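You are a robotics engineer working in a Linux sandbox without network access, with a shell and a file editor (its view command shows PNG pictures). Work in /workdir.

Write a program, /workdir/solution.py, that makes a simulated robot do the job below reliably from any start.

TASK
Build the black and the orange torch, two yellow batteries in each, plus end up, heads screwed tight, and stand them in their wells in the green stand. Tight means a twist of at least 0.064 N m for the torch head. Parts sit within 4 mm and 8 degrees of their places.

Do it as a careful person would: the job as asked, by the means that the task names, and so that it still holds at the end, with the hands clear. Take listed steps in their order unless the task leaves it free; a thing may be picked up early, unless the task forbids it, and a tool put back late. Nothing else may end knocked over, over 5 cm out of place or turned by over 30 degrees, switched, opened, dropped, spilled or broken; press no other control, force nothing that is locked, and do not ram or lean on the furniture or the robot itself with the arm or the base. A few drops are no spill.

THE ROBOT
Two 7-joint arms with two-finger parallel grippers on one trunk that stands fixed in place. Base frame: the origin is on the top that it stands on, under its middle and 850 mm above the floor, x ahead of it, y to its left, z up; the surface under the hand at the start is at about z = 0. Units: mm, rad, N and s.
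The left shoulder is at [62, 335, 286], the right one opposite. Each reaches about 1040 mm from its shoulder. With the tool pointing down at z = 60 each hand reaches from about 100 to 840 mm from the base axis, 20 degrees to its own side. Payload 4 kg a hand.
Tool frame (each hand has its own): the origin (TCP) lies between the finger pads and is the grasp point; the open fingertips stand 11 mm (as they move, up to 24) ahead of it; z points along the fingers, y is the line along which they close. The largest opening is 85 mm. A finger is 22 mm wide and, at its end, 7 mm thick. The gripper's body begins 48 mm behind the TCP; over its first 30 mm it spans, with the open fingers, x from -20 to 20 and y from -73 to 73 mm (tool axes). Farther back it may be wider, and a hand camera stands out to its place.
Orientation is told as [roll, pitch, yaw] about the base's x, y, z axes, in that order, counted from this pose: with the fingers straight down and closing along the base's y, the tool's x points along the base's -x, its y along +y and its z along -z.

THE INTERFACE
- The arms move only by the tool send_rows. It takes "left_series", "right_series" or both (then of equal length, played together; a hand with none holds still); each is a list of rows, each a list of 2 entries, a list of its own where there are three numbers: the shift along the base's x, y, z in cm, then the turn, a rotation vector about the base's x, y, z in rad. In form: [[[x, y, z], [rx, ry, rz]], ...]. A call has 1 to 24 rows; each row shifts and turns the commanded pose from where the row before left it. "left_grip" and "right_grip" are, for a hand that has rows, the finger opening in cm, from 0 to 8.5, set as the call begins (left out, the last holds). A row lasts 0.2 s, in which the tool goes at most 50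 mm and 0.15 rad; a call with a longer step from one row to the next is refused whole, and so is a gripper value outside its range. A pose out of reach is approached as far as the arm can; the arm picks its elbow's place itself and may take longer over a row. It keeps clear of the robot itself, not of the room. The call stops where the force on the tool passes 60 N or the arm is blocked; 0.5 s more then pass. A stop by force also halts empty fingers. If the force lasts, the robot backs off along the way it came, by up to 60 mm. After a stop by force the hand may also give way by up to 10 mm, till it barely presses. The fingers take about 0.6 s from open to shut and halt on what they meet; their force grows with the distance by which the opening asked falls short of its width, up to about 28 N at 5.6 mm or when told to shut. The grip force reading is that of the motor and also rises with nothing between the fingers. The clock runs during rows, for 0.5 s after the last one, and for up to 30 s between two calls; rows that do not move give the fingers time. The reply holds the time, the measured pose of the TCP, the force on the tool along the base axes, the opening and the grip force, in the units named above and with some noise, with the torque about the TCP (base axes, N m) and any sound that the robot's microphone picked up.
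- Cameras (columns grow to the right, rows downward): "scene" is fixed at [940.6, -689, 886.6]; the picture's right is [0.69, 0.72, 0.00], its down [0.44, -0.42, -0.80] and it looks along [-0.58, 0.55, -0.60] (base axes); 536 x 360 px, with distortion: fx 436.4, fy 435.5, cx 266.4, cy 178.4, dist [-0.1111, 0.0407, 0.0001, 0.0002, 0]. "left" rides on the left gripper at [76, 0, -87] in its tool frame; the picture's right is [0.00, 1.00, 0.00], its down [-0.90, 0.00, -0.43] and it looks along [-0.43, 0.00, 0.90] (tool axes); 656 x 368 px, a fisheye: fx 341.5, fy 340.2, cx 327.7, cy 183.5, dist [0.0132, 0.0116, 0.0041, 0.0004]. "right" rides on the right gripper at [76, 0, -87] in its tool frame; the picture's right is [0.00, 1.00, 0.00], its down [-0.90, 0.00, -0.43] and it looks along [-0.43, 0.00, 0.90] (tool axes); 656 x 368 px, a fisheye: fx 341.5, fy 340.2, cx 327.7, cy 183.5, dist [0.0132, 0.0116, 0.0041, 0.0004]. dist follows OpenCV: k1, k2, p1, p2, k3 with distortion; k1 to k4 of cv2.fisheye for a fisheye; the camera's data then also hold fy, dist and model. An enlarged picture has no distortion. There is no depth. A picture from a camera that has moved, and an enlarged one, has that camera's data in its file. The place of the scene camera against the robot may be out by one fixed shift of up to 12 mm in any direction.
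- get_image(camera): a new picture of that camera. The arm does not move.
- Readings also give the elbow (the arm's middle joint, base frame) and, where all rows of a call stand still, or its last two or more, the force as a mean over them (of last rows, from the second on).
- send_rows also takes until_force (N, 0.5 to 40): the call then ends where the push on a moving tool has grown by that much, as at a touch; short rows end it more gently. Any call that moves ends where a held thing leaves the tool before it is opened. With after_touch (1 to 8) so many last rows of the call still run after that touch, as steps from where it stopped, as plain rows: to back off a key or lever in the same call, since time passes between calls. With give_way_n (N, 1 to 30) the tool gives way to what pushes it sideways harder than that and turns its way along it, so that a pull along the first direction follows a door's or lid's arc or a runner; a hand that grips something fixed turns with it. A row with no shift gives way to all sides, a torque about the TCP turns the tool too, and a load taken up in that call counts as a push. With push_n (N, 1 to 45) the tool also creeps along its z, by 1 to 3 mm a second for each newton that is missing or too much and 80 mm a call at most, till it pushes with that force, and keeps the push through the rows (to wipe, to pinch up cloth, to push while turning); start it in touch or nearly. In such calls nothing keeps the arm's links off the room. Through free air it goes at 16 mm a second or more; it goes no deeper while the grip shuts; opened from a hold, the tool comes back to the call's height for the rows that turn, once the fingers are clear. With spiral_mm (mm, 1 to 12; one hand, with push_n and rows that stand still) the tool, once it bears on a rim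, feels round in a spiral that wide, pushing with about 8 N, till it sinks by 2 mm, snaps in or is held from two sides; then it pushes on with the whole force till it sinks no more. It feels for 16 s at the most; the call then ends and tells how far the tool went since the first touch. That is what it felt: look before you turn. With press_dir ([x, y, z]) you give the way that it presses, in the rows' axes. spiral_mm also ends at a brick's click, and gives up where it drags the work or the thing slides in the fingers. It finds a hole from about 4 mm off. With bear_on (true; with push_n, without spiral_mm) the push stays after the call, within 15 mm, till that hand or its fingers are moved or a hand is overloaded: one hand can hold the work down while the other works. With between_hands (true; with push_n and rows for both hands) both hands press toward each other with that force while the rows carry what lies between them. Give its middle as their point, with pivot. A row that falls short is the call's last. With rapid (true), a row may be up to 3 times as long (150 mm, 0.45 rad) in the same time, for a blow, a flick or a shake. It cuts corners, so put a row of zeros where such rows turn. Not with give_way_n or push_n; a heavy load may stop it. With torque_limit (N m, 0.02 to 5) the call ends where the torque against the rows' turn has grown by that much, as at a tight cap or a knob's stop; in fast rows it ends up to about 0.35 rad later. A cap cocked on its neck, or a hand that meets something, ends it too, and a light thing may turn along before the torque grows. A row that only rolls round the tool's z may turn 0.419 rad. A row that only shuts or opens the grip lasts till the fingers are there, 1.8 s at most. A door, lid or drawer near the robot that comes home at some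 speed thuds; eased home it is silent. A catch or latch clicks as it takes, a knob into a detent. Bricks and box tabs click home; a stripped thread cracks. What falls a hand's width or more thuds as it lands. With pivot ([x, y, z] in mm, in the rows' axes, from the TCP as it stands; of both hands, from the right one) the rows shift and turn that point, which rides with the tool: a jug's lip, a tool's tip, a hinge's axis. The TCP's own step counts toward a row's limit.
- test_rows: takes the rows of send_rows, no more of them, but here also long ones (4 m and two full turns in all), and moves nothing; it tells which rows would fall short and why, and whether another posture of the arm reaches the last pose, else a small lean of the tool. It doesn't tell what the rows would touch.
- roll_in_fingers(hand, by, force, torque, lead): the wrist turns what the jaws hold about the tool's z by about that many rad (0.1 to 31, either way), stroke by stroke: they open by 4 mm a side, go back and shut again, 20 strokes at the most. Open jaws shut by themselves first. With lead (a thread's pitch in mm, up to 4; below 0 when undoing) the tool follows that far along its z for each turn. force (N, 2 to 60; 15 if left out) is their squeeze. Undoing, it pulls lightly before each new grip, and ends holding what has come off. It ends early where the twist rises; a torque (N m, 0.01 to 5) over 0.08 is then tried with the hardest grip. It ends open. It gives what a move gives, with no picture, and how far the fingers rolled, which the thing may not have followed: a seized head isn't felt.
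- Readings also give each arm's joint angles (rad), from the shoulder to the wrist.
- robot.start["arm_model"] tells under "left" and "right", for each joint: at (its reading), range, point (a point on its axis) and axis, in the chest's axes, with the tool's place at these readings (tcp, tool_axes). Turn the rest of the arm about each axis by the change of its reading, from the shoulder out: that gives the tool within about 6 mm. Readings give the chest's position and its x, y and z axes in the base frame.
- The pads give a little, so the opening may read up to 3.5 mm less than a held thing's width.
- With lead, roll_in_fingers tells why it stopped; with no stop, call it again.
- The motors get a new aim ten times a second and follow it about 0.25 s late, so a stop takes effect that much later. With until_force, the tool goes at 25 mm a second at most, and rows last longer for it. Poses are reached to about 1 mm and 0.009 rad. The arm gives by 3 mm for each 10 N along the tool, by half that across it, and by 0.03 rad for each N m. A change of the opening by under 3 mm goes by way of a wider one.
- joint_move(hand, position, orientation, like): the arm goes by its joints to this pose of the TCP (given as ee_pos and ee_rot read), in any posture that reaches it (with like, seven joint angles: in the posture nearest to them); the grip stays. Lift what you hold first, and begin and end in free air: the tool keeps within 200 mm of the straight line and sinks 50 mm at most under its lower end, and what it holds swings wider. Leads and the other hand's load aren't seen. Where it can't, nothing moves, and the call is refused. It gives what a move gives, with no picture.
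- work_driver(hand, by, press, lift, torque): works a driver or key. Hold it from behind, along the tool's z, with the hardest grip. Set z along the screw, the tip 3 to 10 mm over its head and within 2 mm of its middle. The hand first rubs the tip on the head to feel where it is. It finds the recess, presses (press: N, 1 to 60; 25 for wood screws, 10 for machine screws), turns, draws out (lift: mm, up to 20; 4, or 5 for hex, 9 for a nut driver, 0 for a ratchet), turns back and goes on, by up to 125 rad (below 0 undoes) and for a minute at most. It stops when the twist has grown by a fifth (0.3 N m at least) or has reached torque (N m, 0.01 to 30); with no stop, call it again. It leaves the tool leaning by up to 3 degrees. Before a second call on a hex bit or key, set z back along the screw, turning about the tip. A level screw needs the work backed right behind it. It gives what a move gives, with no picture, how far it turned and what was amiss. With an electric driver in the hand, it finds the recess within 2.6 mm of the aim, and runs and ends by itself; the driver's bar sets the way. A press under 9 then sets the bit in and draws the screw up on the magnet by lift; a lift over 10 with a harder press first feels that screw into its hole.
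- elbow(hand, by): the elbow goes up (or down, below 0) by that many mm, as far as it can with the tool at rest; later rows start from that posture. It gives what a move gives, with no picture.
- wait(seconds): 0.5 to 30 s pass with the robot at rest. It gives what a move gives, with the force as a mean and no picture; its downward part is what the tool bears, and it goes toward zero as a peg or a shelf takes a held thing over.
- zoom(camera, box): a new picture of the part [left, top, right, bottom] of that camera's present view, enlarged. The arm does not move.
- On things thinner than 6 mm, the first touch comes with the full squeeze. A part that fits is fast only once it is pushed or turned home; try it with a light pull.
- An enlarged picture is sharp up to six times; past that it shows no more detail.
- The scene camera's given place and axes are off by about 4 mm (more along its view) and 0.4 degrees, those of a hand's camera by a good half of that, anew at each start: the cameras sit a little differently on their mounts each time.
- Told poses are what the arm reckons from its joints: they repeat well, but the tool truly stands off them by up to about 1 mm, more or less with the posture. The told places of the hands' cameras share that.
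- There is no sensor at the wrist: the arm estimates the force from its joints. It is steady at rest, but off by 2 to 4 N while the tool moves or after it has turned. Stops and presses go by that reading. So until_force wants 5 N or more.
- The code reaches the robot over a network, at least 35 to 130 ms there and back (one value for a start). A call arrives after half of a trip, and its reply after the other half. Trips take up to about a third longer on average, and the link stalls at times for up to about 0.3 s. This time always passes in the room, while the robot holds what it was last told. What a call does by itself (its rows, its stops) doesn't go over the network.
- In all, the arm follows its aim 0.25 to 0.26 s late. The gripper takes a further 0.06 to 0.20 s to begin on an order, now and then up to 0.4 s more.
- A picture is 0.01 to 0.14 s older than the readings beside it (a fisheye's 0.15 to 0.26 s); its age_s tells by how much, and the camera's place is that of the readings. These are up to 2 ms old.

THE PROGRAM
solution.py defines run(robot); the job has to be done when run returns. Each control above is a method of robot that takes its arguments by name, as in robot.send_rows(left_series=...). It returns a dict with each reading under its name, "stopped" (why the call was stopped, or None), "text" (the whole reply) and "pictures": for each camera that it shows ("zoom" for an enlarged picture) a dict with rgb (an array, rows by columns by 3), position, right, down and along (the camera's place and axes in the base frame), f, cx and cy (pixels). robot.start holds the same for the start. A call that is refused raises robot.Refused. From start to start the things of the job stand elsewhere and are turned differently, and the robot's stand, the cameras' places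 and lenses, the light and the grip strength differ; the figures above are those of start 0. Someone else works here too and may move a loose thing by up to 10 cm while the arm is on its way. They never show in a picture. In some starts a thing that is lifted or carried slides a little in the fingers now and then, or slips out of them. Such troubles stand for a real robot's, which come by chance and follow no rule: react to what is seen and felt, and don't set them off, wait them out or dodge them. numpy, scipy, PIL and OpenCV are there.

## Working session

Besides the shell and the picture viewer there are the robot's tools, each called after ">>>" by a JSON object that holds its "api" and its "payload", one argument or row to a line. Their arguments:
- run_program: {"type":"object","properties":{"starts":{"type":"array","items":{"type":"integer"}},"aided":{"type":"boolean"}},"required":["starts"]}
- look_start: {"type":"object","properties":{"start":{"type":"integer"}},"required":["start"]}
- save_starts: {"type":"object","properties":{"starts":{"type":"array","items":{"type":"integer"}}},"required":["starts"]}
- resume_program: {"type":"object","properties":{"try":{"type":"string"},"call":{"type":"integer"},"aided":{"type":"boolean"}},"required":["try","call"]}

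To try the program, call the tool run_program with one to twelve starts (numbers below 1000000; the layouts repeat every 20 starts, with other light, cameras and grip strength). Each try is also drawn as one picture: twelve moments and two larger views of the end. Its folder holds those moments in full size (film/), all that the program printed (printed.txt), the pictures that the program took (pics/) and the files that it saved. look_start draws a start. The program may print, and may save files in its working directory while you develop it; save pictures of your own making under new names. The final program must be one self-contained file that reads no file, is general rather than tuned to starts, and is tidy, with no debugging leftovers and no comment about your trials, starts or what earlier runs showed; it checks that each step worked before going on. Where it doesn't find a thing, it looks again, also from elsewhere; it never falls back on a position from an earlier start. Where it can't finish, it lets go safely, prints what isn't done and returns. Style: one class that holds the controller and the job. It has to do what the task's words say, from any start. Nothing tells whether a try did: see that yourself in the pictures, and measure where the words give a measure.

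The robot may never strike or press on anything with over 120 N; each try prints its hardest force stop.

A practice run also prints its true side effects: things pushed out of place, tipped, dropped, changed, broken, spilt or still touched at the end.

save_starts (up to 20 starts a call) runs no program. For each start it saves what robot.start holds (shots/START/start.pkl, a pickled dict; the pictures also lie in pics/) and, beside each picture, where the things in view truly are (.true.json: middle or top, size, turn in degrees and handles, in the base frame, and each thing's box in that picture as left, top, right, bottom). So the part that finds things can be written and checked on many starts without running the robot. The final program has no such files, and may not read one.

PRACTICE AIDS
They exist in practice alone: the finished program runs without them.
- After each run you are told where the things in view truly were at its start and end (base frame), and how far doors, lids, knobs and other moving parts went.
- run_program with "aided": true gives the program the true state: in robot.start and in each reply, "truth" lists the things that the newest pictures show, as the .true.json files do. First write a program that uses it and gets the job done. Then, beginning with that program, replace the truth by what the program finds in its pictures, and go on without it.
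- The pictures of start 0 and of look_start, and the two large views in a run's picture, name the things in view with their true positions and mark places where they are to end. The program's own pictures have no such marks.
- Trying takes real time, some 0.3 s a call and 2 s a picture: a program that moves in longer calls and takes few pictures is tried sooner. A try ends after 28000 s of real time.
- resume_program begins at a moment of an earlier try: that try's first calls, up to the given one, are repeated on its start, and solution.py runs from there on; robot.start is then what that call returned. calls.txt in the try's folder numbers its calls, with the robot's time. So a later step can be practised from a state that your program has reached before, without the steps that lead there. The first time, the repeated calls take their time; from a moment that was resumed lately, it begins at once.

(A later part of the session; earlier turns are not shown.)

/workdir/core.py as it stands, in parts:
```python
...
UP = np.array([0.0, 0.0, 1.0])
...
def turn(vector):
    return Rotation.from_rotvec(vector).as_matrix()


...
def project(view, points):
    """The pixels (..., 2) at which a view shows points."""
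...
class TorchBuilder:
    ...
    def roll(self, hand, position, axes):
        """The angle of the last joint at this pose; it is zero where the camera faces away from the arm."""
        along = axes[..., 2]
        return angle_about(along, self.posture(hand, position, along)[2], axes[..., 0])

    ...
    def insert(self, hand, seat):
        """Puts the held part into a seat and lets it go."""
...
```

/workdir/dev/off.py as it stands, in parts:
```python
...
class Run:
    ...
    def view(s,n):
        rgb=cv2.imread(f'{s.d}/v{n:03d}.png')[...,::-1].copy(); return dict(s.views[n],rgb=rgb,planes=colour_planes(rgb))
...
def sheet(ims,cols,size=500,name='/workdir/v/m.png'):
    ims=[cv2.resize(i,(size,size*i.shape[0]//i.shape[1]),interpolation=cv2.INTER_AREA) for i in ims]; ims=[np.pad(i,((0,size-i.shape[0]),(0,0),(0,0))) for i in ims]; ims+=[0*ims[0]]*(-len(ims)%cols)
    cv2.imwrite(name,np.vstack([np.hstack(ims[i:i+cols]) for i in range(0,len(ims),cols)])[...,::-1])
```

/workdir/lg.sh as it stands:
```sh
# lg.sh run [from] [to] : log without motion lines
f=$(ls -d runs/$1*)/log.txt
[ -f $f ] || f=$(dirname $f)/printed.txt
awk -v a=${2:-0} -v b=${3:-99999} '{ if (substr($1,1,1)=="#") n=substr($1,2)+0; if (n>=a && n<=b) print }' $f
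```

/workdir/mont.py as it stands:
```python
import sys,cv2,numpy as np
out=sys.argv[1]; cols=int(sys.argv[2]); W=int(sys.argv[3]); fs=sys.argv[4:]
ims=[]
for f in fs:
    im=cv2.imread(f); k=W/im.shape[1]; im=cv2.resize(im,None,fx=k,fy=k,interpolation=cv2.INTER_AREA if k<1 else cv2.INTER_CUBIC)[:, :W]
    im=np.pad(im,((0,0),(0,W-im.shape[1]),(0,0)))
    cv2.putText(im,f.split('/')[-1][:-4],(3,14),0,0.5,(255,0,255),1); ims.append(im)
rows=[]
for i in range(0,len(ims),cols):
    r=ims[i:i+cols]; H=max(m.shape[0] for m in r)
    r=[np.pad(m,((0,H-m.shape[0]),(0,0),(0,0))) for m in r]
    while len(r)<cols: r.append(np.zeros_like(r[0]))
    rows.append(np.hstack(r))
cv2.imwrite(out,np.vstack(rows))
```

View /workdir/v/m.png

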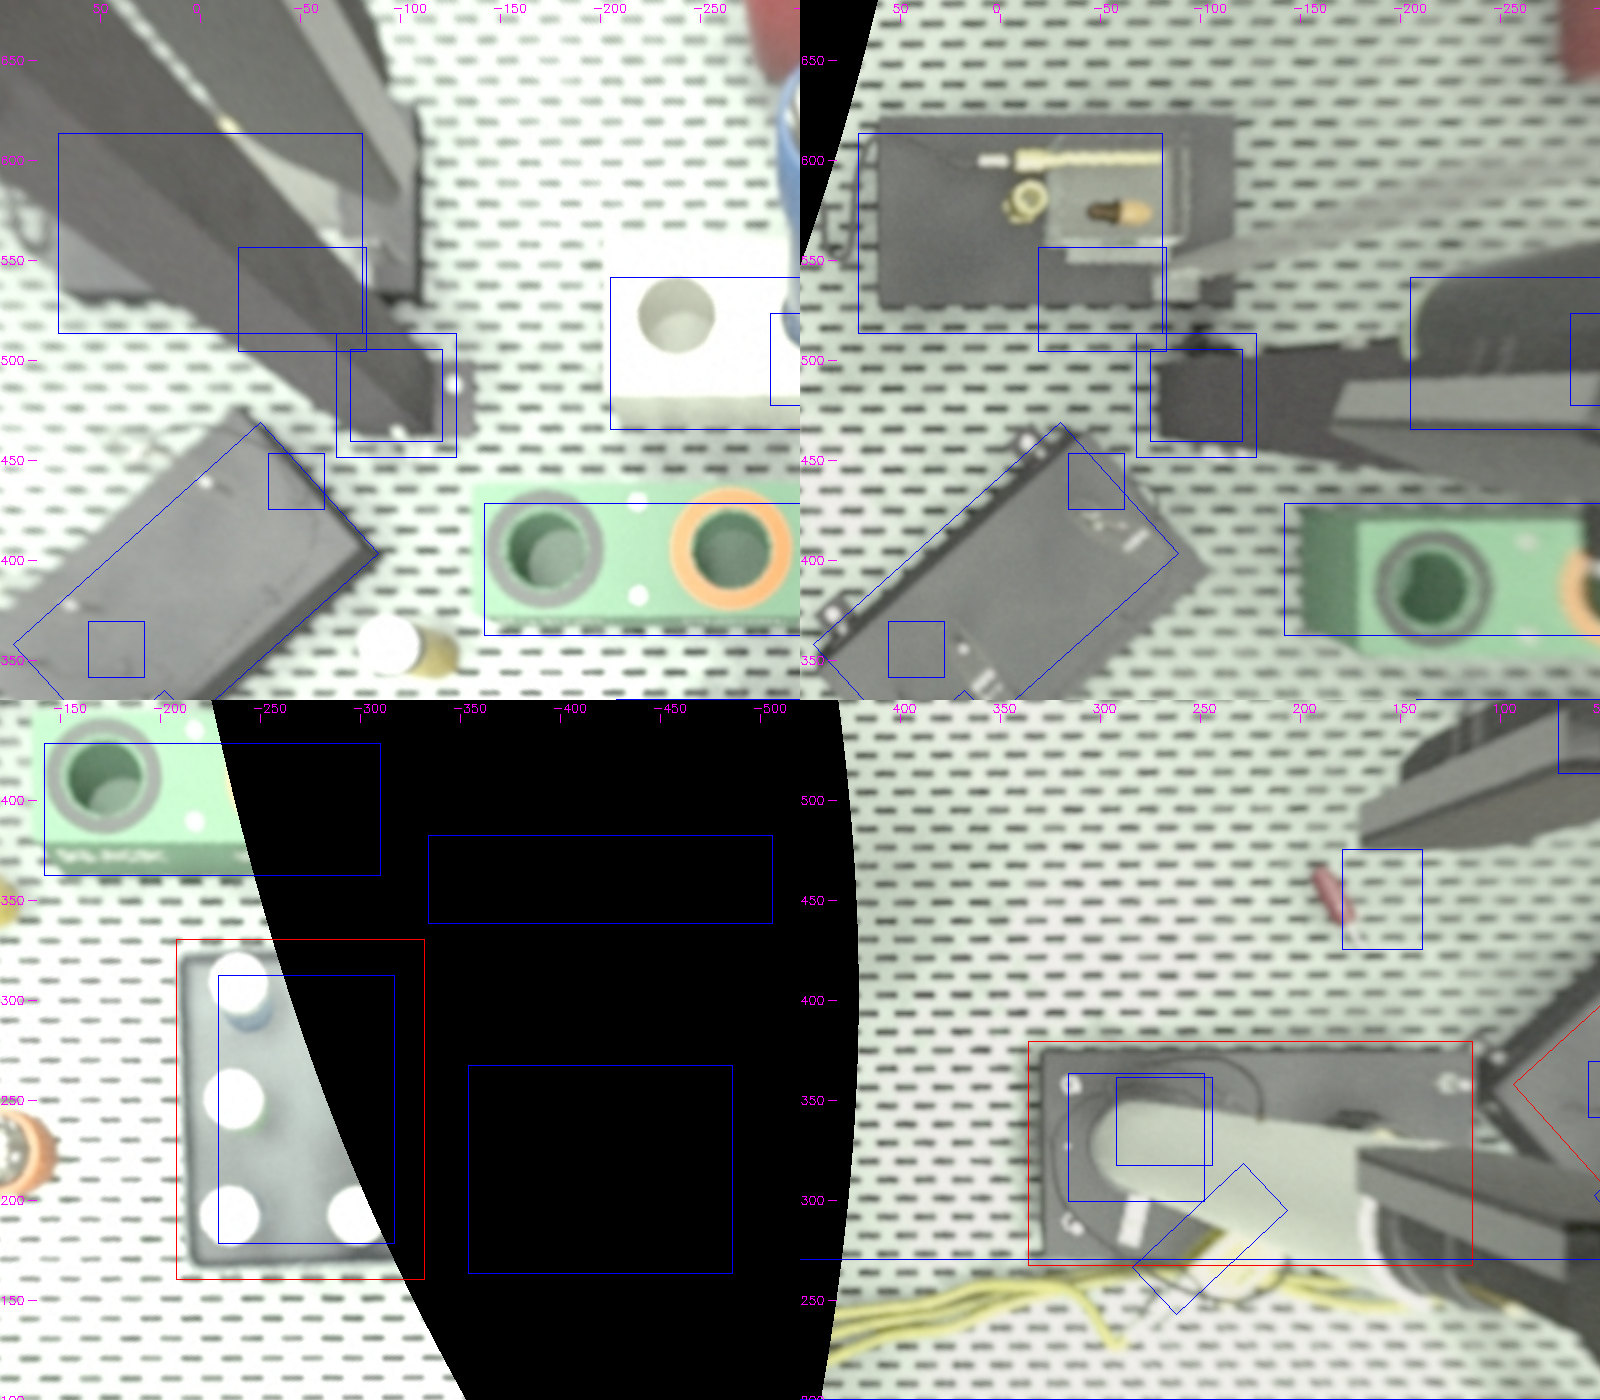

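```bash
cd /workdir && sh lg.sh 018_start52 163 225 | cut -c1-215 | sed 's/q\[[^]]*\]//'
```

```text
#163 t251       fit black lens top [394.46 209.33 242.58] axis [ 0.07 -0.12  0.99] share 0.80 n 153
#163 t251     key None
#163 t251    plan_grasp <black torch [394.49 209.29 242.63] [ 0.07 -0.12  0.99]> <seat black well [ 445.13 -231.86   39.96]>
#163 t251     = <grasp right [394.58 209.13 243.96] z[-0.2   0.34 -0.92] x[ 0.46 -0.8  -0.39] o62.6 True>
#164 t252         send r n2 p[396.9, 205.5, 275.8] F[0.1, 0.1, -1.1] w63.6 g0.1 e8 q  
#165 t253         send r n1 p[396.9, 205.8, 275.6] F[0.2, -0.1, -1.4] w63.2 g0.0 e8 q  
#166 t254         send r n1 p[397.3, 204.4, 275.4] F[0.4, 0.1, -0.8] w63.2 g0.0 e8 q  
#167 t254         send r n1 p[395.7, 205.4, 275.6] F[1.0, -0.1, -0.6] w63.2 g0.1 e8 q  
#168 t257         send r n8 p[395.1, 209.3, 243.7] F[-0.9, 0.2, 1.3] w63.2 g0.1 e8  {'until_force': 7} 
#168 t257    take right <black torch [394.49 209.29 242.63] [ 0.07 -0.12  0.99]> <black torch [394.49 209.29 242.63] [ 0.07 -0.12  0.99]>
#169 t258         send r n1 p[395.6, 208.8, 244.6] F[-1.1, 0.1, 2.7] w42.8 g34.9 e9 q {'right_grip': 0.0} 
#169 t258     = True
#170 t261         send r n12 p[407.3, 191.9, 385.0] F[-0.6, 0.2, -2.3] w42.8 g36.0 e7   
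#170 t261   insert right <seat black well [ 445.13 -231.86   39.96]>
#171 t264         send r n10 p[303.7, -39.9, 354.5] F[0.2, 0.4, -1.2] w42.8 g35.5 e4   
#172 t267         send r n9 p[456.9, -209.9, 223.7] F[-0.2, 0.8, -2.7] w42.8 g35.4 e21   
#172 t267    gauge right
#173 t267       fit black torch top [ 456.93 -209.99  220.77] axis [-0.01 -0.02  1.  ] share 0.43 n 242
#173 t267       fit black torch top [ 462.62 -199.98  211.44] axis [-0.09 -0.15  0.98] share 0.57 n 259
#173 t267     = True
#173 t267     hold <black torch [-7.78 -0.07 14.86] [-0.09 -0.   -1.  ]> None
#174 t267       fit black well top [ 444.69 -233.1    40.  ] axis [-0. -0.  1.] share 1.00 n 220
#175 t269         send r n3 p[439.8, -240.6, 223.1] F[-1.2, 0.1, -3.3] w42.8 g35.7 e26 q  
#176 t271         join r n0 p[439.7, -240.3, 223.3] F[-1.6, -0.4, -4.7] w42.8 g35.1 e4   
#177 t272         send r n1 p[440.0, -241.3, 202.3] F[-1.5, 0.3, -3.2] w42.8 g35.9 e3 q  
#177 t272    lower right <seat black well [ 444.7  -233.09   39.96]> 35.50
#178 t275         send r n21 p[440.5, -241.2, 185.0] F[1.1, -0.2, -2.3] w42.8 g35.5 e4  {'until_force': 5} STOP stopped in row 12 (right hand): the force on the tool changed by 
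#179 t276         send r n13 p[440.9, -241.1, 184.9] F[-0.3, 0.1, -1.8] w42.8 g35.6 e4  {'until_force': 5} STOP stopped in row 3 (right hand): the force on the tool changed by a
#179 t276     = 11.15
#179 t276    feel_in right <seat black well [ 444.7  -233.09   39.96]>
#180 t293         send r n3 p[441.4, -241.3, 184.6] F[0.5, 1.4, 2.8] w42.8 g35.5 e2 q {'push_n': 4, 'spiral_mm': 4} 
#180 t293         >> ['the right tool went since the first touch: [0.2, -0.3, 0.0]']
#180 t293    lower right <seat black well [ 444.7  -233.09   39.96]> 35.50
#181 t294         send r n13 p[441.2, -241.4, 184.8] F[0.0, -0.1, -1.5] w42.8 g35.7 e2  {'until_force': 5} STOP stopped in row 3 (right hand): the force on the tool changed by a
#181 t294     = 11.27
#181 t294    feel_in right <seat black well [ 444.7  -233.09   39.96]>
#182 t311         send r n3 p[440.8, -241.7, 184.6] F[-1.2, -0.2, 2.9] w42.8 g35.8 e2 q {'push_n': 4, 'spiral_mm': 4} 
#182 t311         >> ['the right tool went since the first touch: [-0.5, -0.4, 0.1]']
#182 t311    lower right <seat black well [ 444.7  -233.09   39.96]> 35.50
#183 t312         send r n13 p[441.0, -241.2, 184.7] F[-0.2, -0.2, -2.1] w42.8 g35.5 e1  {'until_force': 5} STOP stopped in row 3 (right hand): the force on the tool changed by 
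#183 t312     = 11.35
#183 t312    feel_in right <seat black well [ 444.7  -233.09   39.96]>
#184 t330         send r n3 p[440.0, -241.6, 184.8] F[1.8, -0.9, 1.9] w42.8 g36.1 e1 q {'push_n': 4, 'spiral_mm': 4} 
#184 t330         >> ['the right tool went since the first touch: [-0.5, -0.2, 0.1]']
#184 t330    lower right <seat black well [ 444.7  -233.09   39.96]> 35.50
#185 t331         send r n13 p[439.8, -241.7, 184.9] F[-0.6, -0.4, 1.4] w42.8 g35.4 e1  {'until_force': 5} STOP stopped in row 3 (right hand): the force on the tool changed by a
#185 t331     = 11.18
#186 t333         send r n4 p[440.1, -242.2, 225.2] F[-0.8, -0.3, -1.0] w42.8 g35.5 e1   
the black torch did not go into the black well
#186 t333   insert right <seat black well [ 444.7  -233.09   39.96]>
#187 t334         send r n3 p[454.6, -193.2, 234.0] F[-0.6, 0.0, -1.2] w42.8 g35.5 e6 q  
#187 t334    gauge right
#188 t334       fit black torch top [ 457.06 -184.65  221.52] axis [0.01 0.04 1.  ] share 0.65 n 254
#188 t334       fit black torch top [ 455.37 -190.91  228.17] axis [0.02 0.09 0.99] share 0.80 n 245
#188 t334     = True
#188 t334     hold <black torch [-1.88 -0.14  6.02] [-0.18  0.   -0.98]> None
#189 t334       fit black well top [ 444.34 -233.51   39.97] axis [ 0. -0.  1.] share 0.88 n 204
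#190 t336         send r n3 p[443.6, -237.0, 215.5] F[0.0, 0.9, -1.2] w42.8 g35.9 e5 q  
#191 t337         send r n1 p[443.3, -236.4, 193.3] F[0.4, 0.5, 0.7] w42.8 g35.8 e5 q  
#191 t337    lower right <seat black well [ 444.34 -233.51   39.96]> 35.50
#192 t339         send r n21 p[443.6, -236.0, 184.1] F[0.1, -0.6, -2.6] w42.8 g35.9 e5  {'until_force': 5} STOP stopped in row 8 (right hand): the force on the tool changed by a
#193 t340         send r n17 p[443.9, -235.8, 184.1] F[-0.1, 0.0, -2.0] w42.8 g34.8 e5  {'until_force': 5} STOP stopped in row 3 (right hand): the force on the tool changed by a
#193 t340     = 3.42
#193 t340    feel_in right <seat black well [ 444.34 -233.51   39.96]>
#194 t358         send r n3 p[442.6, -236.4, 183.9] F[-0.3, -0.5, 0.3] w42.8 g35.7 e5 q {'push_n': 4, 'spiral_mm': 4} 
#194 t358         >> ['the right tool went since the first touch: [-1.5, -0.8, 0.1]']
#194 t358    lower right <seat black well [ 444.34 -233.51   39.96]> 35.50
#195 t359         send r n16 p[442.7, -235.5, 184.2] F[-0.8, 0.0, -0.7] w42.8 g35.5 e5  {'until_force': 5} STOP stopped in row 3 (right hand): the force on the tool changed by a
#195 t359     = 3.34
#195 t359    feel_in right <seat black well [ 444.34 -233.51   39.96]>
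#196 t376         send r n3 p[442.5, -235.5, 184.1] F[-0.2, -0.5, 0.8] w42.8 g35.3 e3 q {'push_n': 4, 'spiral_mm': 4} 
#196 t376         >> ['the right tool went since the first touch: [-0.4, 0.0, 0.1]']
#196 t376    lower right <seat black well [ 444.34 -233.51   39.96]> 35.50
#197 t377         send r n17 p[443.2, -235.1, 184.1] F[-0.3, 0.5, -1.0] w42.8 g35.7 e4  {'until_force': 5} STOP stopped in row 3 (right hand): the force on the tool changed by a
#197 t377     = 3.43
#197 t377    feel_in right <seat black well [ 444.34 -233.51   39.96]>
#198 t394         send r n3 p[445.9, -236.7, 184.1] F[0.3, 1.8, 3.6] w42.8 g35.7 e3 q {'push_n': 4, 'spiral_mm': 4} 
#198 t394         >> ['the right tool went since the first touch: [2.7, -1.4, 0.2]']
#198 t394    lower right <seat black well [ 444.34 -233.51   39.96]> 35.50
#199 t395         send r n17 p[444.9, -236.9, 184.0] F[-0.1, 0.0, 0.7] w42.8 g35.8 e2  {'until_force': 5} STOP stopped in row 3 (right hand): the force on the tool changed by as
#199 t395     = 3.52
#200 t396         send r n3 p[445.1, -237.0, 217.5] F[1.0, -0.3, -4.0] w42.8 g35.4 e1 q  
the black torch did not go into the black well
#200 t396   put_down right <seat black well [ 444.34 -233.51   39.96]>
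#200 t396    set_down right <seat black well [ 444.34 -233.51   39.96]>
#200 t396     plan_grasp <black torch [ 330. -180.  142.] [0. 0. 1.]> <seat black well [ 444.34 -233.51   39.96]>
#200 t396      = <grasp right [ 330.   -180.    141.25] z[-0.  0. -1.] x[ 0.26 -0.97  0.  ] o62.6 True>
#201 t399         send r n7 p[329.0, -183.4, 185.6] F[0.5, -0.4, -1.6] w42.8 g35.1 e7   
#201 t399     gauge right
#202 t399       fit black torch top [ 329.85 -180.81  180.43] axis [0.   0.01 1.  ] share 0.77 n 245
#202 t399      = True
#202 t399      hold <black torch [-1.71 -0.17  5.59] [-0.2   0.   -0.98]> None
#203 t400         send r n2 p[328.9, -182.1, 175.4] F[0.0, -0.4, -1.6] w42.8 g35.7 e8 q  
#204 t400         send r n1 p[329.6, -183.3, 155.0] F[-0.2, 0.2, -2.4] w42.8 g35.8 e9 q  
#205 t401         send r n1 p[329.2, -182.0, 155.0] F[0.4, -0.6, -2.8] w42.8 g35.4 e9 q  
#206 t402         send r n1 p[329.4, -182.9, 155.2] F[-0.5, -0.1, -3.2] w42.8 g35.4 e9 q  
#206 t402     lower right <seat None [ 330. -180.    0.]> 4
#207 t404         send r n7 p[329.4, -182.3, 145.1] F[0.5, 0.1, -1.3] w42.8 g35.5 e9  {'until_force': 5} STOP stopped in row 7 (right hand): the force on the tool changed by as
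#207 t404      = 2.03
#208 t405         send r n1 p[329.6, -182.2, 145.2] F[0.2, 0.4, 0.5] w62.4 g0.1 e10 q {'right_grip': 6.26} 
#209 t406         send r n3 p[328.6, -182.5, 189.9] F[0.1, -0.3, 0.7] w62.4 g0.0 e7 q  
#209 t406   pick <black torch [ 330.55 -179.5   142.  ] [0. 0. 1.]> <seat black well [ 444.34 -233.51   39.96]>
#209 t406    plan_grasp <black torch [ 330.55 -179.5   142.  ] [0. 0. 1.]> <seat black well [ 444.34 -233.51   39.96]>
#209 t406     = <grasp right [ 330.55 -179.5   141.25] z[ 0.  0. -1.] x[-0. -1.  0.] o62.6 True>
#210 t408         send r n4 p[331.4, -179.9, 211.7] F[-0.8, -0.7, -0.5] w62.4 g0.1 e10   
#210 t408    examine right <black torch [ 330.55 -179.5   142.  ] [0. 0. 1.]>
#211 t408       fit black torch top [ 327.26 -189.84  141.93] axis [0. 0. 1.] share 0.91 n 255
#211 t408       fit black torch top [ 326.42 -184.87   -0.01] axis [ 0.  0. -1.] share 0.41 n 125
#211 t408     key None
#211 t408    plan_grasp <black torch [ 327.26 -189.87  142.  ] [0. 0. 1.]> <seat black well [ 444.34 -233.51   39.96]>
#211 t408     = <grasp right [ 327.26 -189.87  141.25] z[ 0.  0. -1.] x[-0. -1.  0.] o62.6 True>
#212 t409         send r n2 p[326.6, -190.3, 173.1] F[-0.4, -0.2, 1.0] w62.4 g0.0 e12 q  
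#213 t410         send r n1 p[327.3, -189.0, 173.1] F[-0.7, -0.5, 0.3] w62.4 g0.1 e12 q  
#214 t411         send r n1 p[327.0, -190.3, 173.0] F[-0.8, -0.4, -0.1] w62.4 g0.1 e11 q  
#215 t412         send r n1 p[327.4, -190.2, 172.9] F[-0.2, -0.5, 0.2] w62.4 g0.0 e11 q  
#216 t414         send r n8 p[328.0, -189.9, 141.0] F[-0.2, 0.6, 0.8] w62.4 g0.2 e13  {'until_force': 7} 
#216 t414    take right <black torch [ 327.26 -189.87  142.  ] [0. 0. 1.]> <black torch [ 327.26 -189.87  142.  ] [0. 0. 1.]>
#217 t415         send r n1 p[327.5, -189.5, 140.9] F[-0.8, 0.2, 0.7] w42.4 g35.8 e12 q {'right_grip': 0.0} 
#217 t415     = True
#218 t416         send r n3 p[327.6, -189.7, 176.7] F[-1.1, -0.7, -2.9] w42.4 g35.6 e11 q  
#218 t416   insert right <seat black well [ 444.34 -233.51   39.96]>
#219 t419         send r n7 p[451.6, -209.4, 218.0] F[-1.0, -0.6, -2.8] w42.4 g35.7 e3   
#219 t419    gauge right
#220 t419       fit black torch top [ 451.98 -208.91  217.82] axis [ 0.01 -0.01  1.  ] share 0.85 n 239
#220 t419     = True
#220 t419     hold <black torch [-0.57 -0.24  0.19] [-0. -0. -1.]> None
#221 t419       fit black well top [ 444.07 -233.04   39.89] axis [0. 0. 1.] share 1.00 n 177
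#222 t420         send r n2 p[443.0, -233.8, 210.6] F[-0.1, 0.7, -2.6] w42.4 g35.6 e2 q  
#223 t421         send r n1 p[443.6, -233.5, 188.0] F[-0.6, 0.6, -2.6] w42.4 g35.5 e1 q  
#223 t421    lower right <seat black well [ 444.07 -233.06   39.96]> 35.50
#224 t426         send r n21 p[444.1, -233.3, 147.0] F[0.3, -0.8, -2.4] w42.4 g35.5 e0  {'until_force': 5} STOP stopped in row 21 (right hand): the force on the tool changed by 
#224 t426     = 35.14
#225 t427         send r n1 p[444.2, -233.2, 147.1] F[0.1, -1.3, -0.5] w58.4 g0.0 e0 q {'right_grip': 5.86} 
```

```bash
cd /workdir && sh lg.sh 018_start63 178 200 | cut -c1-215 | sed 's/q\[[^]]*\]//'; sh lg.sh 018_start55 168 173 | cut -c1-215 | sed 's/q\[[^]]*\]//'; sh lg.sh 018_start55 310 314 | cut -c1-215 | sed 's/q\[[^]]*\]//'
```

```text
#178 t268         send r n3 p[346.3, 256.2, 274.5] F[-0.3, -0.5, 0.1] w63.4 g0.1 e13 q  
#179 t269         send r n1 p[347.7, 255.6, 274.4] F[-1.1, -0.6, -0.7] w63.4 g0.1 e12 q  
#180 t270         send r n1 p[347.1, 256.2, 274.5] F[-0.6, -0.5, -0.2] w63.4 g0.2 e12 q  
#181 t272         send r n8 p[345.1, 259.1, 242.0] F[0.4, -0.9, 0.7] w63.4 g0.2 e12  {'until_force': 7} 
#181 t272    take right <black torch [344.8  259.88 241.51] [ 0.07 -0.12  0.99]> <black torch [344.8  259.88 241.51] [ 0.07 -0.12  0.99]>
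#182 t274         send r n1 p[344.5, 260.2, 242.3] F[-1.8, 0.9, -0.1] w42.9 g30.7 e12 q {'right_grip': 0.0} 
#182 t274     = True
#183 t276         send r n12 p[350.7, 249.8, 318.0] F[-0.4, -1.4, -0.6] w0.0 g23.5 e11   STOP stopped in row 8 (right hand): the held thing left the tool; the commanded pose is 
#184 t278         wait l n0 p[280.8, 579.5, 299.3] F[-1.1, -1.5, 0.0] w64.3 g0.0 e3  {'seconds': 2} 
#184 t278         wait r n0 p[350.6, 249.7, 317.5] F[0.2, -0.9, -0.8] w0.0 g23.0 e11  {'seconds': 2} 
the black torch slipped from the right hand
#184 t278   pick <black torch [344.8  259.88 241.51] [ 0.07 -0.12  0.99]> <seat black well [ 393.94 -181.89   39.97]>
#184 t278    plan_grasp <black torch [344.8  259.88 241.51] [ 0.07 -0.12  0.99]> <seat black well [ 393.94 -181.89   39.97]>
#184 t278     = <grasp right [344.89 259.72 242.84] z[ 0.19  0.12 -0.97] x[ 0.98 -0.02  0.19] o62.6 True>
#185 t280         send r n1 p[350.6, 249.8, 317.4] F[-0.1, -0.7, -0.9] w63.4 g0.1 e11 q {'right_grip': 6.26} 
#186 t281         send r n2 p[374.1, 248.6, 311.9] F[-0.6, -0.6, 0.1] w63.4 g0.0 e11 q  
#186 t281    examine right <black torch [344.8  259.88 241.51] [ 0.07 -0.12  0.99]>
#187 t281       fit black lens top [344.06 261.38 241.71] axis [ 0.07 -0.12  0.99] share 0.88 n 152
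#187 t281     key None
#187 t281    plan_grasp <black torch [344.07 261.38 241.74] [ 0.07 -0.12  0.99]> <seat black well [ 393.94 -181.89   39.97]>
#187 t281     = <grasp right [344.17 261.22 243.07] z[ 0.19  0.12 -0.97] x[ 0.98 -0.02  0.19] o62.6 True>
#188 t282         send r n3 p[346.2, 257.0, 274.6] F[1.1, -0.9, 2.2] w63.4 g0.2 e11 q  
#189 t283         send r n1 p[347.3, 257.5, 275.0] F[0.4, -0.3, 1.6] w63.4 g0.0 e11 q  
#190 t284         send r n1 p[346.6, 257.9, 274.9] F[1.1, -0.6, 1.2] w63.4 g0.0 e12 q  
#191 t284         send r n1 p[346.6, 256.9, 275.2] F[0.8, -0.4, 0.6] w63.4 g0.0 e12 q  
#192 t287         send r n9 p[343.8, 261.6, 242.3] F[-0.8, -0.7, 1.2] w63.4 g0.1 e11  {'until_force': 7} 
#192 t287    take right <black torch [344.07 261.38 241.74] [ 0.07 -0.12  0.99]> <black torch [344.07 261.38 241.74] [ 0.07 -0.12  0.99]>
#193 t288         send r n1 p[343.9, 261.5, 242.8] F[-0.8, -1.0, 0.4] w42.9 g30.5 e10 q {'right_grip': 0.0} 
#193 t288     = True
#194 t291         send r n12 p[351.5, 250.3, 335.5] F[-0.4, 0.1, 0.3] w0.0 g21.6 e9   STOP stopped in row 10 (right hand): the held thing left the tool; the commanded pose is no
#195 t294         wait l n0 p[280.8, 579.5, 299.3] F[-1.0, -0.7, 0.0] w64.3 g0.1 e3  {'seconds': 2} 
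#195 t294         wait r n0 p[351.2, 250.3, 335.8] F[-0.4, 0.2, 1.0] w0.0 g22.3 e10  {'seconds': 2} 
the black torch slipped from the right hand
#195 t294   pick <black torch [344.07 261.38 241.74] [ 0.07 -0.12  0.99]> <seat black well [ 393.94 -181.89   39.97]>
#195 t294    plan_grasp <black torch [344.07 261.38 241.74] [ 0.07 -0.12  0.99]> <seat black well [ 393.94 -181.89   39.97]>
#195 t294     = <grasp right [344.17 261.22 243.07] z[ 0.19  0.12 -0.97] x[ 0.98 -0.02  0.19] o62.6 True>
#196 t295         send r n1 p[350.6, 250.4, 335.8] F[-0.2, -0.1, 0.7] w62.7 g0.1 e10 q {'right_grip': 6.26} 
#197 t296         send r n2 p[373.8, 250.4, 311.9] F[-1.3, -0.4, 0.3] w62.7 g0.1 e10 q  
#197 t296    examine right <black torch [344.07 261.38 241.74] [ 0.07 -0.12  0.99]>
#198 t296       fit black lens top [342.51 260.6  241.73] axis [ 0.07 -0.12  0.99] share 0.88 n 152
#198 t296     key None
#198 t296    plan_grasp <black torch [342.52 260.6  241.76] [ 0.07 -0.12  0.99]> <seat black well [ 393.94 -181.89   39.97]>
#198 t296     = <grasp right [342.62 260.44 243.09] z[ 0.19  0.12 -0.97] x[ 0.98 -0.02  0.19] o62.6 True>
#199 t297         send r n3 p[345.2, 255.9, 274.5] F[0.1, -0.3, 1.5] w62.7 g0.0 e10 q  
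#200 t298         send r n1 p[344.9, 257.3, 275.8] F[0.2, -0.3, 0.4] w62.7 g0.1 e11 q  
#168 t253         send l n1 p[396.4, 255.6, 272.8] F[-0.2, 2.7, 0.4] w63.2 g0.1 e12 q  
#169 t254         send l n1 p[396.6, 254.4, 272.1] F[2.4, 2.2, -1.2] w63.2 g0.0 e13 q  
#170 t256         send l n8 p[394.0, 259.2, 241.4] F[-1.1, -1.2, 3.4] w63.2 g0.0 e14  {'until_force': 7} 
#170 t256    take left <black torch [394.17 259.2  241.49] [ 0.07 -0.12  0.99]> <black torch [394.17 259.2  241.49] [ 0.07 -0.12  0.99]>
#171 t257         send l n1 p[393.9, 260.0, 241.6] F[-2.5, -0.6, 0.7] w42.8 g35.8 e13 q {'left_grip': 0.0} 
#171 t257     = True
#172 t261         send l n12 p[404.4, 242.4, 382.6] F[-2.4, -1.9, -0.1] w0.0 g29.5 e12   STOP stopped in row 12 (left hand): the held thing left the tool; the commanded pose is n
#173 t263         wait l n0 p[404.4, 242.4, 382.5] F[-2.7, -1.6, 0.7] w0.0 g28.9 e12  {'seconds': 2} 
#173 t263         wait r n0 p[279.6, -579.9, 299.8] F[1.8, 2.6, 0.5] w64.3 g0.0 e5  {'seconds': 2} 
the black torch slipped from the left hand
#173 t263   pick <black torch [394.17 259.2  241.49] [ 0.07 -0.12  0.99]> <seat black well [ 444.83 -182.78   40.03]>
#173 t263    plan_grasp <black torch [394.17 259.2  241.49] [ 0.07 -0.12  0.99]> <seat black well [ 444.83 -182.78   40.03]>
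#173 t263     = <grasp left [394.12 259.28 240.75] z[-0.07  0.12 -0.99] x[ 0.71 -0.7  -0.13] o62.6 True>
#310 t494         send l n1 p[396.4, 256.2, 275.0] F[0.0, 0.7, 2.7] w63.2 g0.0 e6 q  
#311 t496         send l n9 p[394.9, 260.9, 241.7] F[1.1, 2.2, -0.8] w63.2 g0.1 e6  {'until_force': 7} 
#311 t496    take left <orange torch [394.18 260.44 241.64] [ 0.07 -0.12  0.99]> <orange torch [394.18 260.44 241.64] [ 0.07 -0.12  0.99]>
#312 t497         send l n1 p[394.9, 260.7, 242.0] F[0.4, 1.4, -0.9] w42.8 g35.4 e6 q {'left_grip': 0.0} 
#312 t497     = True
#313 t500         send l n12 p[402.8, 248.4, 346.8] F[-0.4, 0.2, -1.7] w0.0 g29.2 e5   STOP stopped in row 11 (left hand): the held thing left the tool; the commanded pose is no
#314 t503         wait l n0 p[402.8, 248.4, 346.7] F[-1.6, 0.8, -2.8] w0.0 g28.3 e5  {'seconds': 2} 
#314 t503         wait r n0 p[279.6, -579.9, 299.8] F[-0.3, 0.7, 1.7] w64.3 g0.1 e5  {'seconds': 2} 
the orange torch slipped from the left hand
#314 t503   pick <orange torch [394.18 260.44 241.64] [ 0.07 -0.12  0.99]> <seat orange well [ 444.8  -266.83   40.03]>
#314 t503    plan_grasp <orange torch [394.18 260.44 241.64] [ 0.07 -0.12  0.99]> <seat orange well [ 444.8  -266.83   40.03]>
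#314 t503     = <grasp left [394.28 260.28 242.97] z[ 0.15 -0.01 -0.99] x[ 0.85 -0.5   0.14] o62.6 True>
```

```bash
cd /workdir && python3 mont.py v/m.png 3 520 runs/018_start52/f173* runs/018_start52/f188* runs/018_start52/f202* runs/018_start52/f220*
```

```text
(no output)
```

View /workdir/v/m.png

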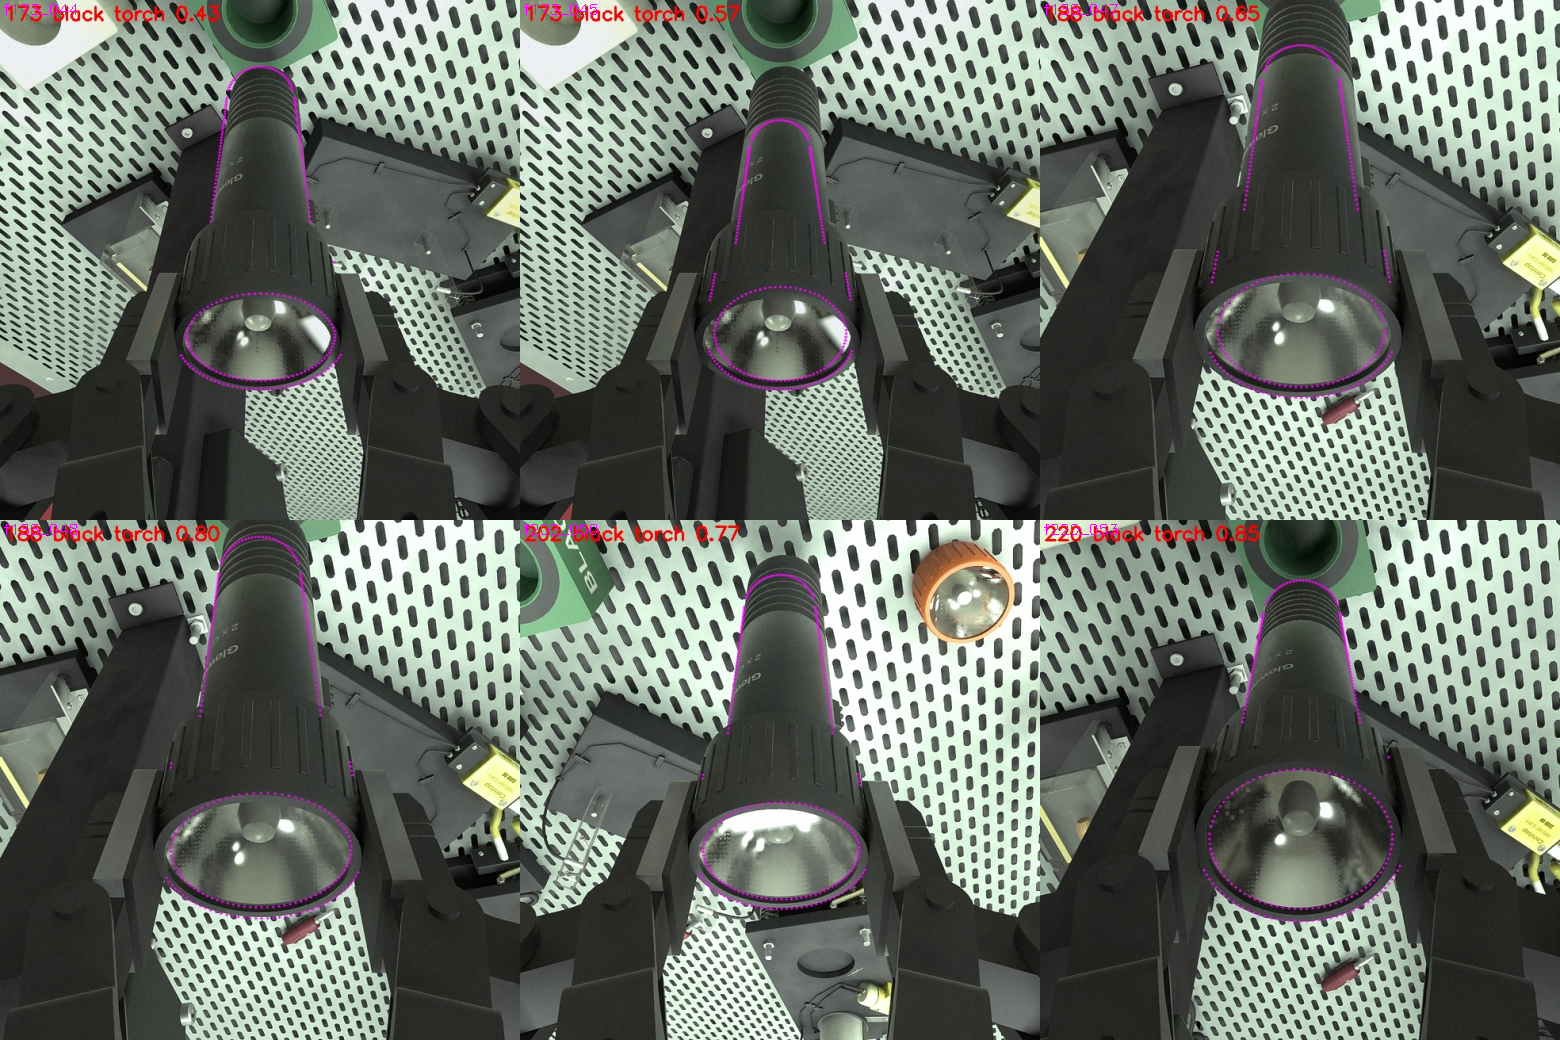

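```bash
cd /workdir && cat > dev/t19.py <<'E'
import sys; sys.path.insert(0,'dev')
from off import *
def prism(b):
    x,y,hx,hy,t,r,lo,hi=b; pts=[]
    for k,(a,d) in enumerate(((1,1),(-1,1),(-1,-1),(1,-1))):
        for u in np.linspace(k*np.pi/2,(k+1)*np.pi/2,8): pts.append((a*hx+r*np.cos(u),d*hy+r*np.sin(u)))
    pts=np.array(pts); pts=np.vstack([np.linspace(p,q,4)[:-1] for p,q in zip(pts,np.roll(pts,-1,0))]); R=turn(t*UP)[:2,:2]; pts=pts@R.T+[x,y]
    return [np.column_stack([pts,np.full(len(pts),z)]) for z in (lo,hi)]
def show(v,boxes,c=(0,0,60.),w=130,size=520):
    p=project(v,np.array(c)); k=size/w/1.; M=np.array([[k,0,size/2-k*p[0]],[0,k,size/2-k*p[1]]])
    im=cv2.warpAffine(v['rgb'],M,(size,size),flags=cv2.INTER_CUBIC); im=(255*(im/255.)**.7).astype(np.uint8)
    for b,col in zip(boxes,[(255,0,0),(0,200,0),(0,0,255),(255,0,255),(0,255,255),(255,255,0)]):
        for ring in prism(b): cv2.polylines(im,[np.int32(project(v,ring)*k+M[:,2])],True,col,1)
    return im
if __name__=='__main__':
    B=eval(sys.argv[1]); a=Run('018_start62'); b=Run('018_start57'); ims=[]
    for r,ks in ((a,(108,115,130,139,149,151)),(b,(109,128,148))):
        ims+=[show(r.view(k),B,w=170) for k in ks]
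    sheet(ims,3,520)
E
python3 dev/t19.py "[(0,0,0,0,0,46,0,40),(-16,0,90,26,0,0,100,115)]"
```

```text
(no output)
```

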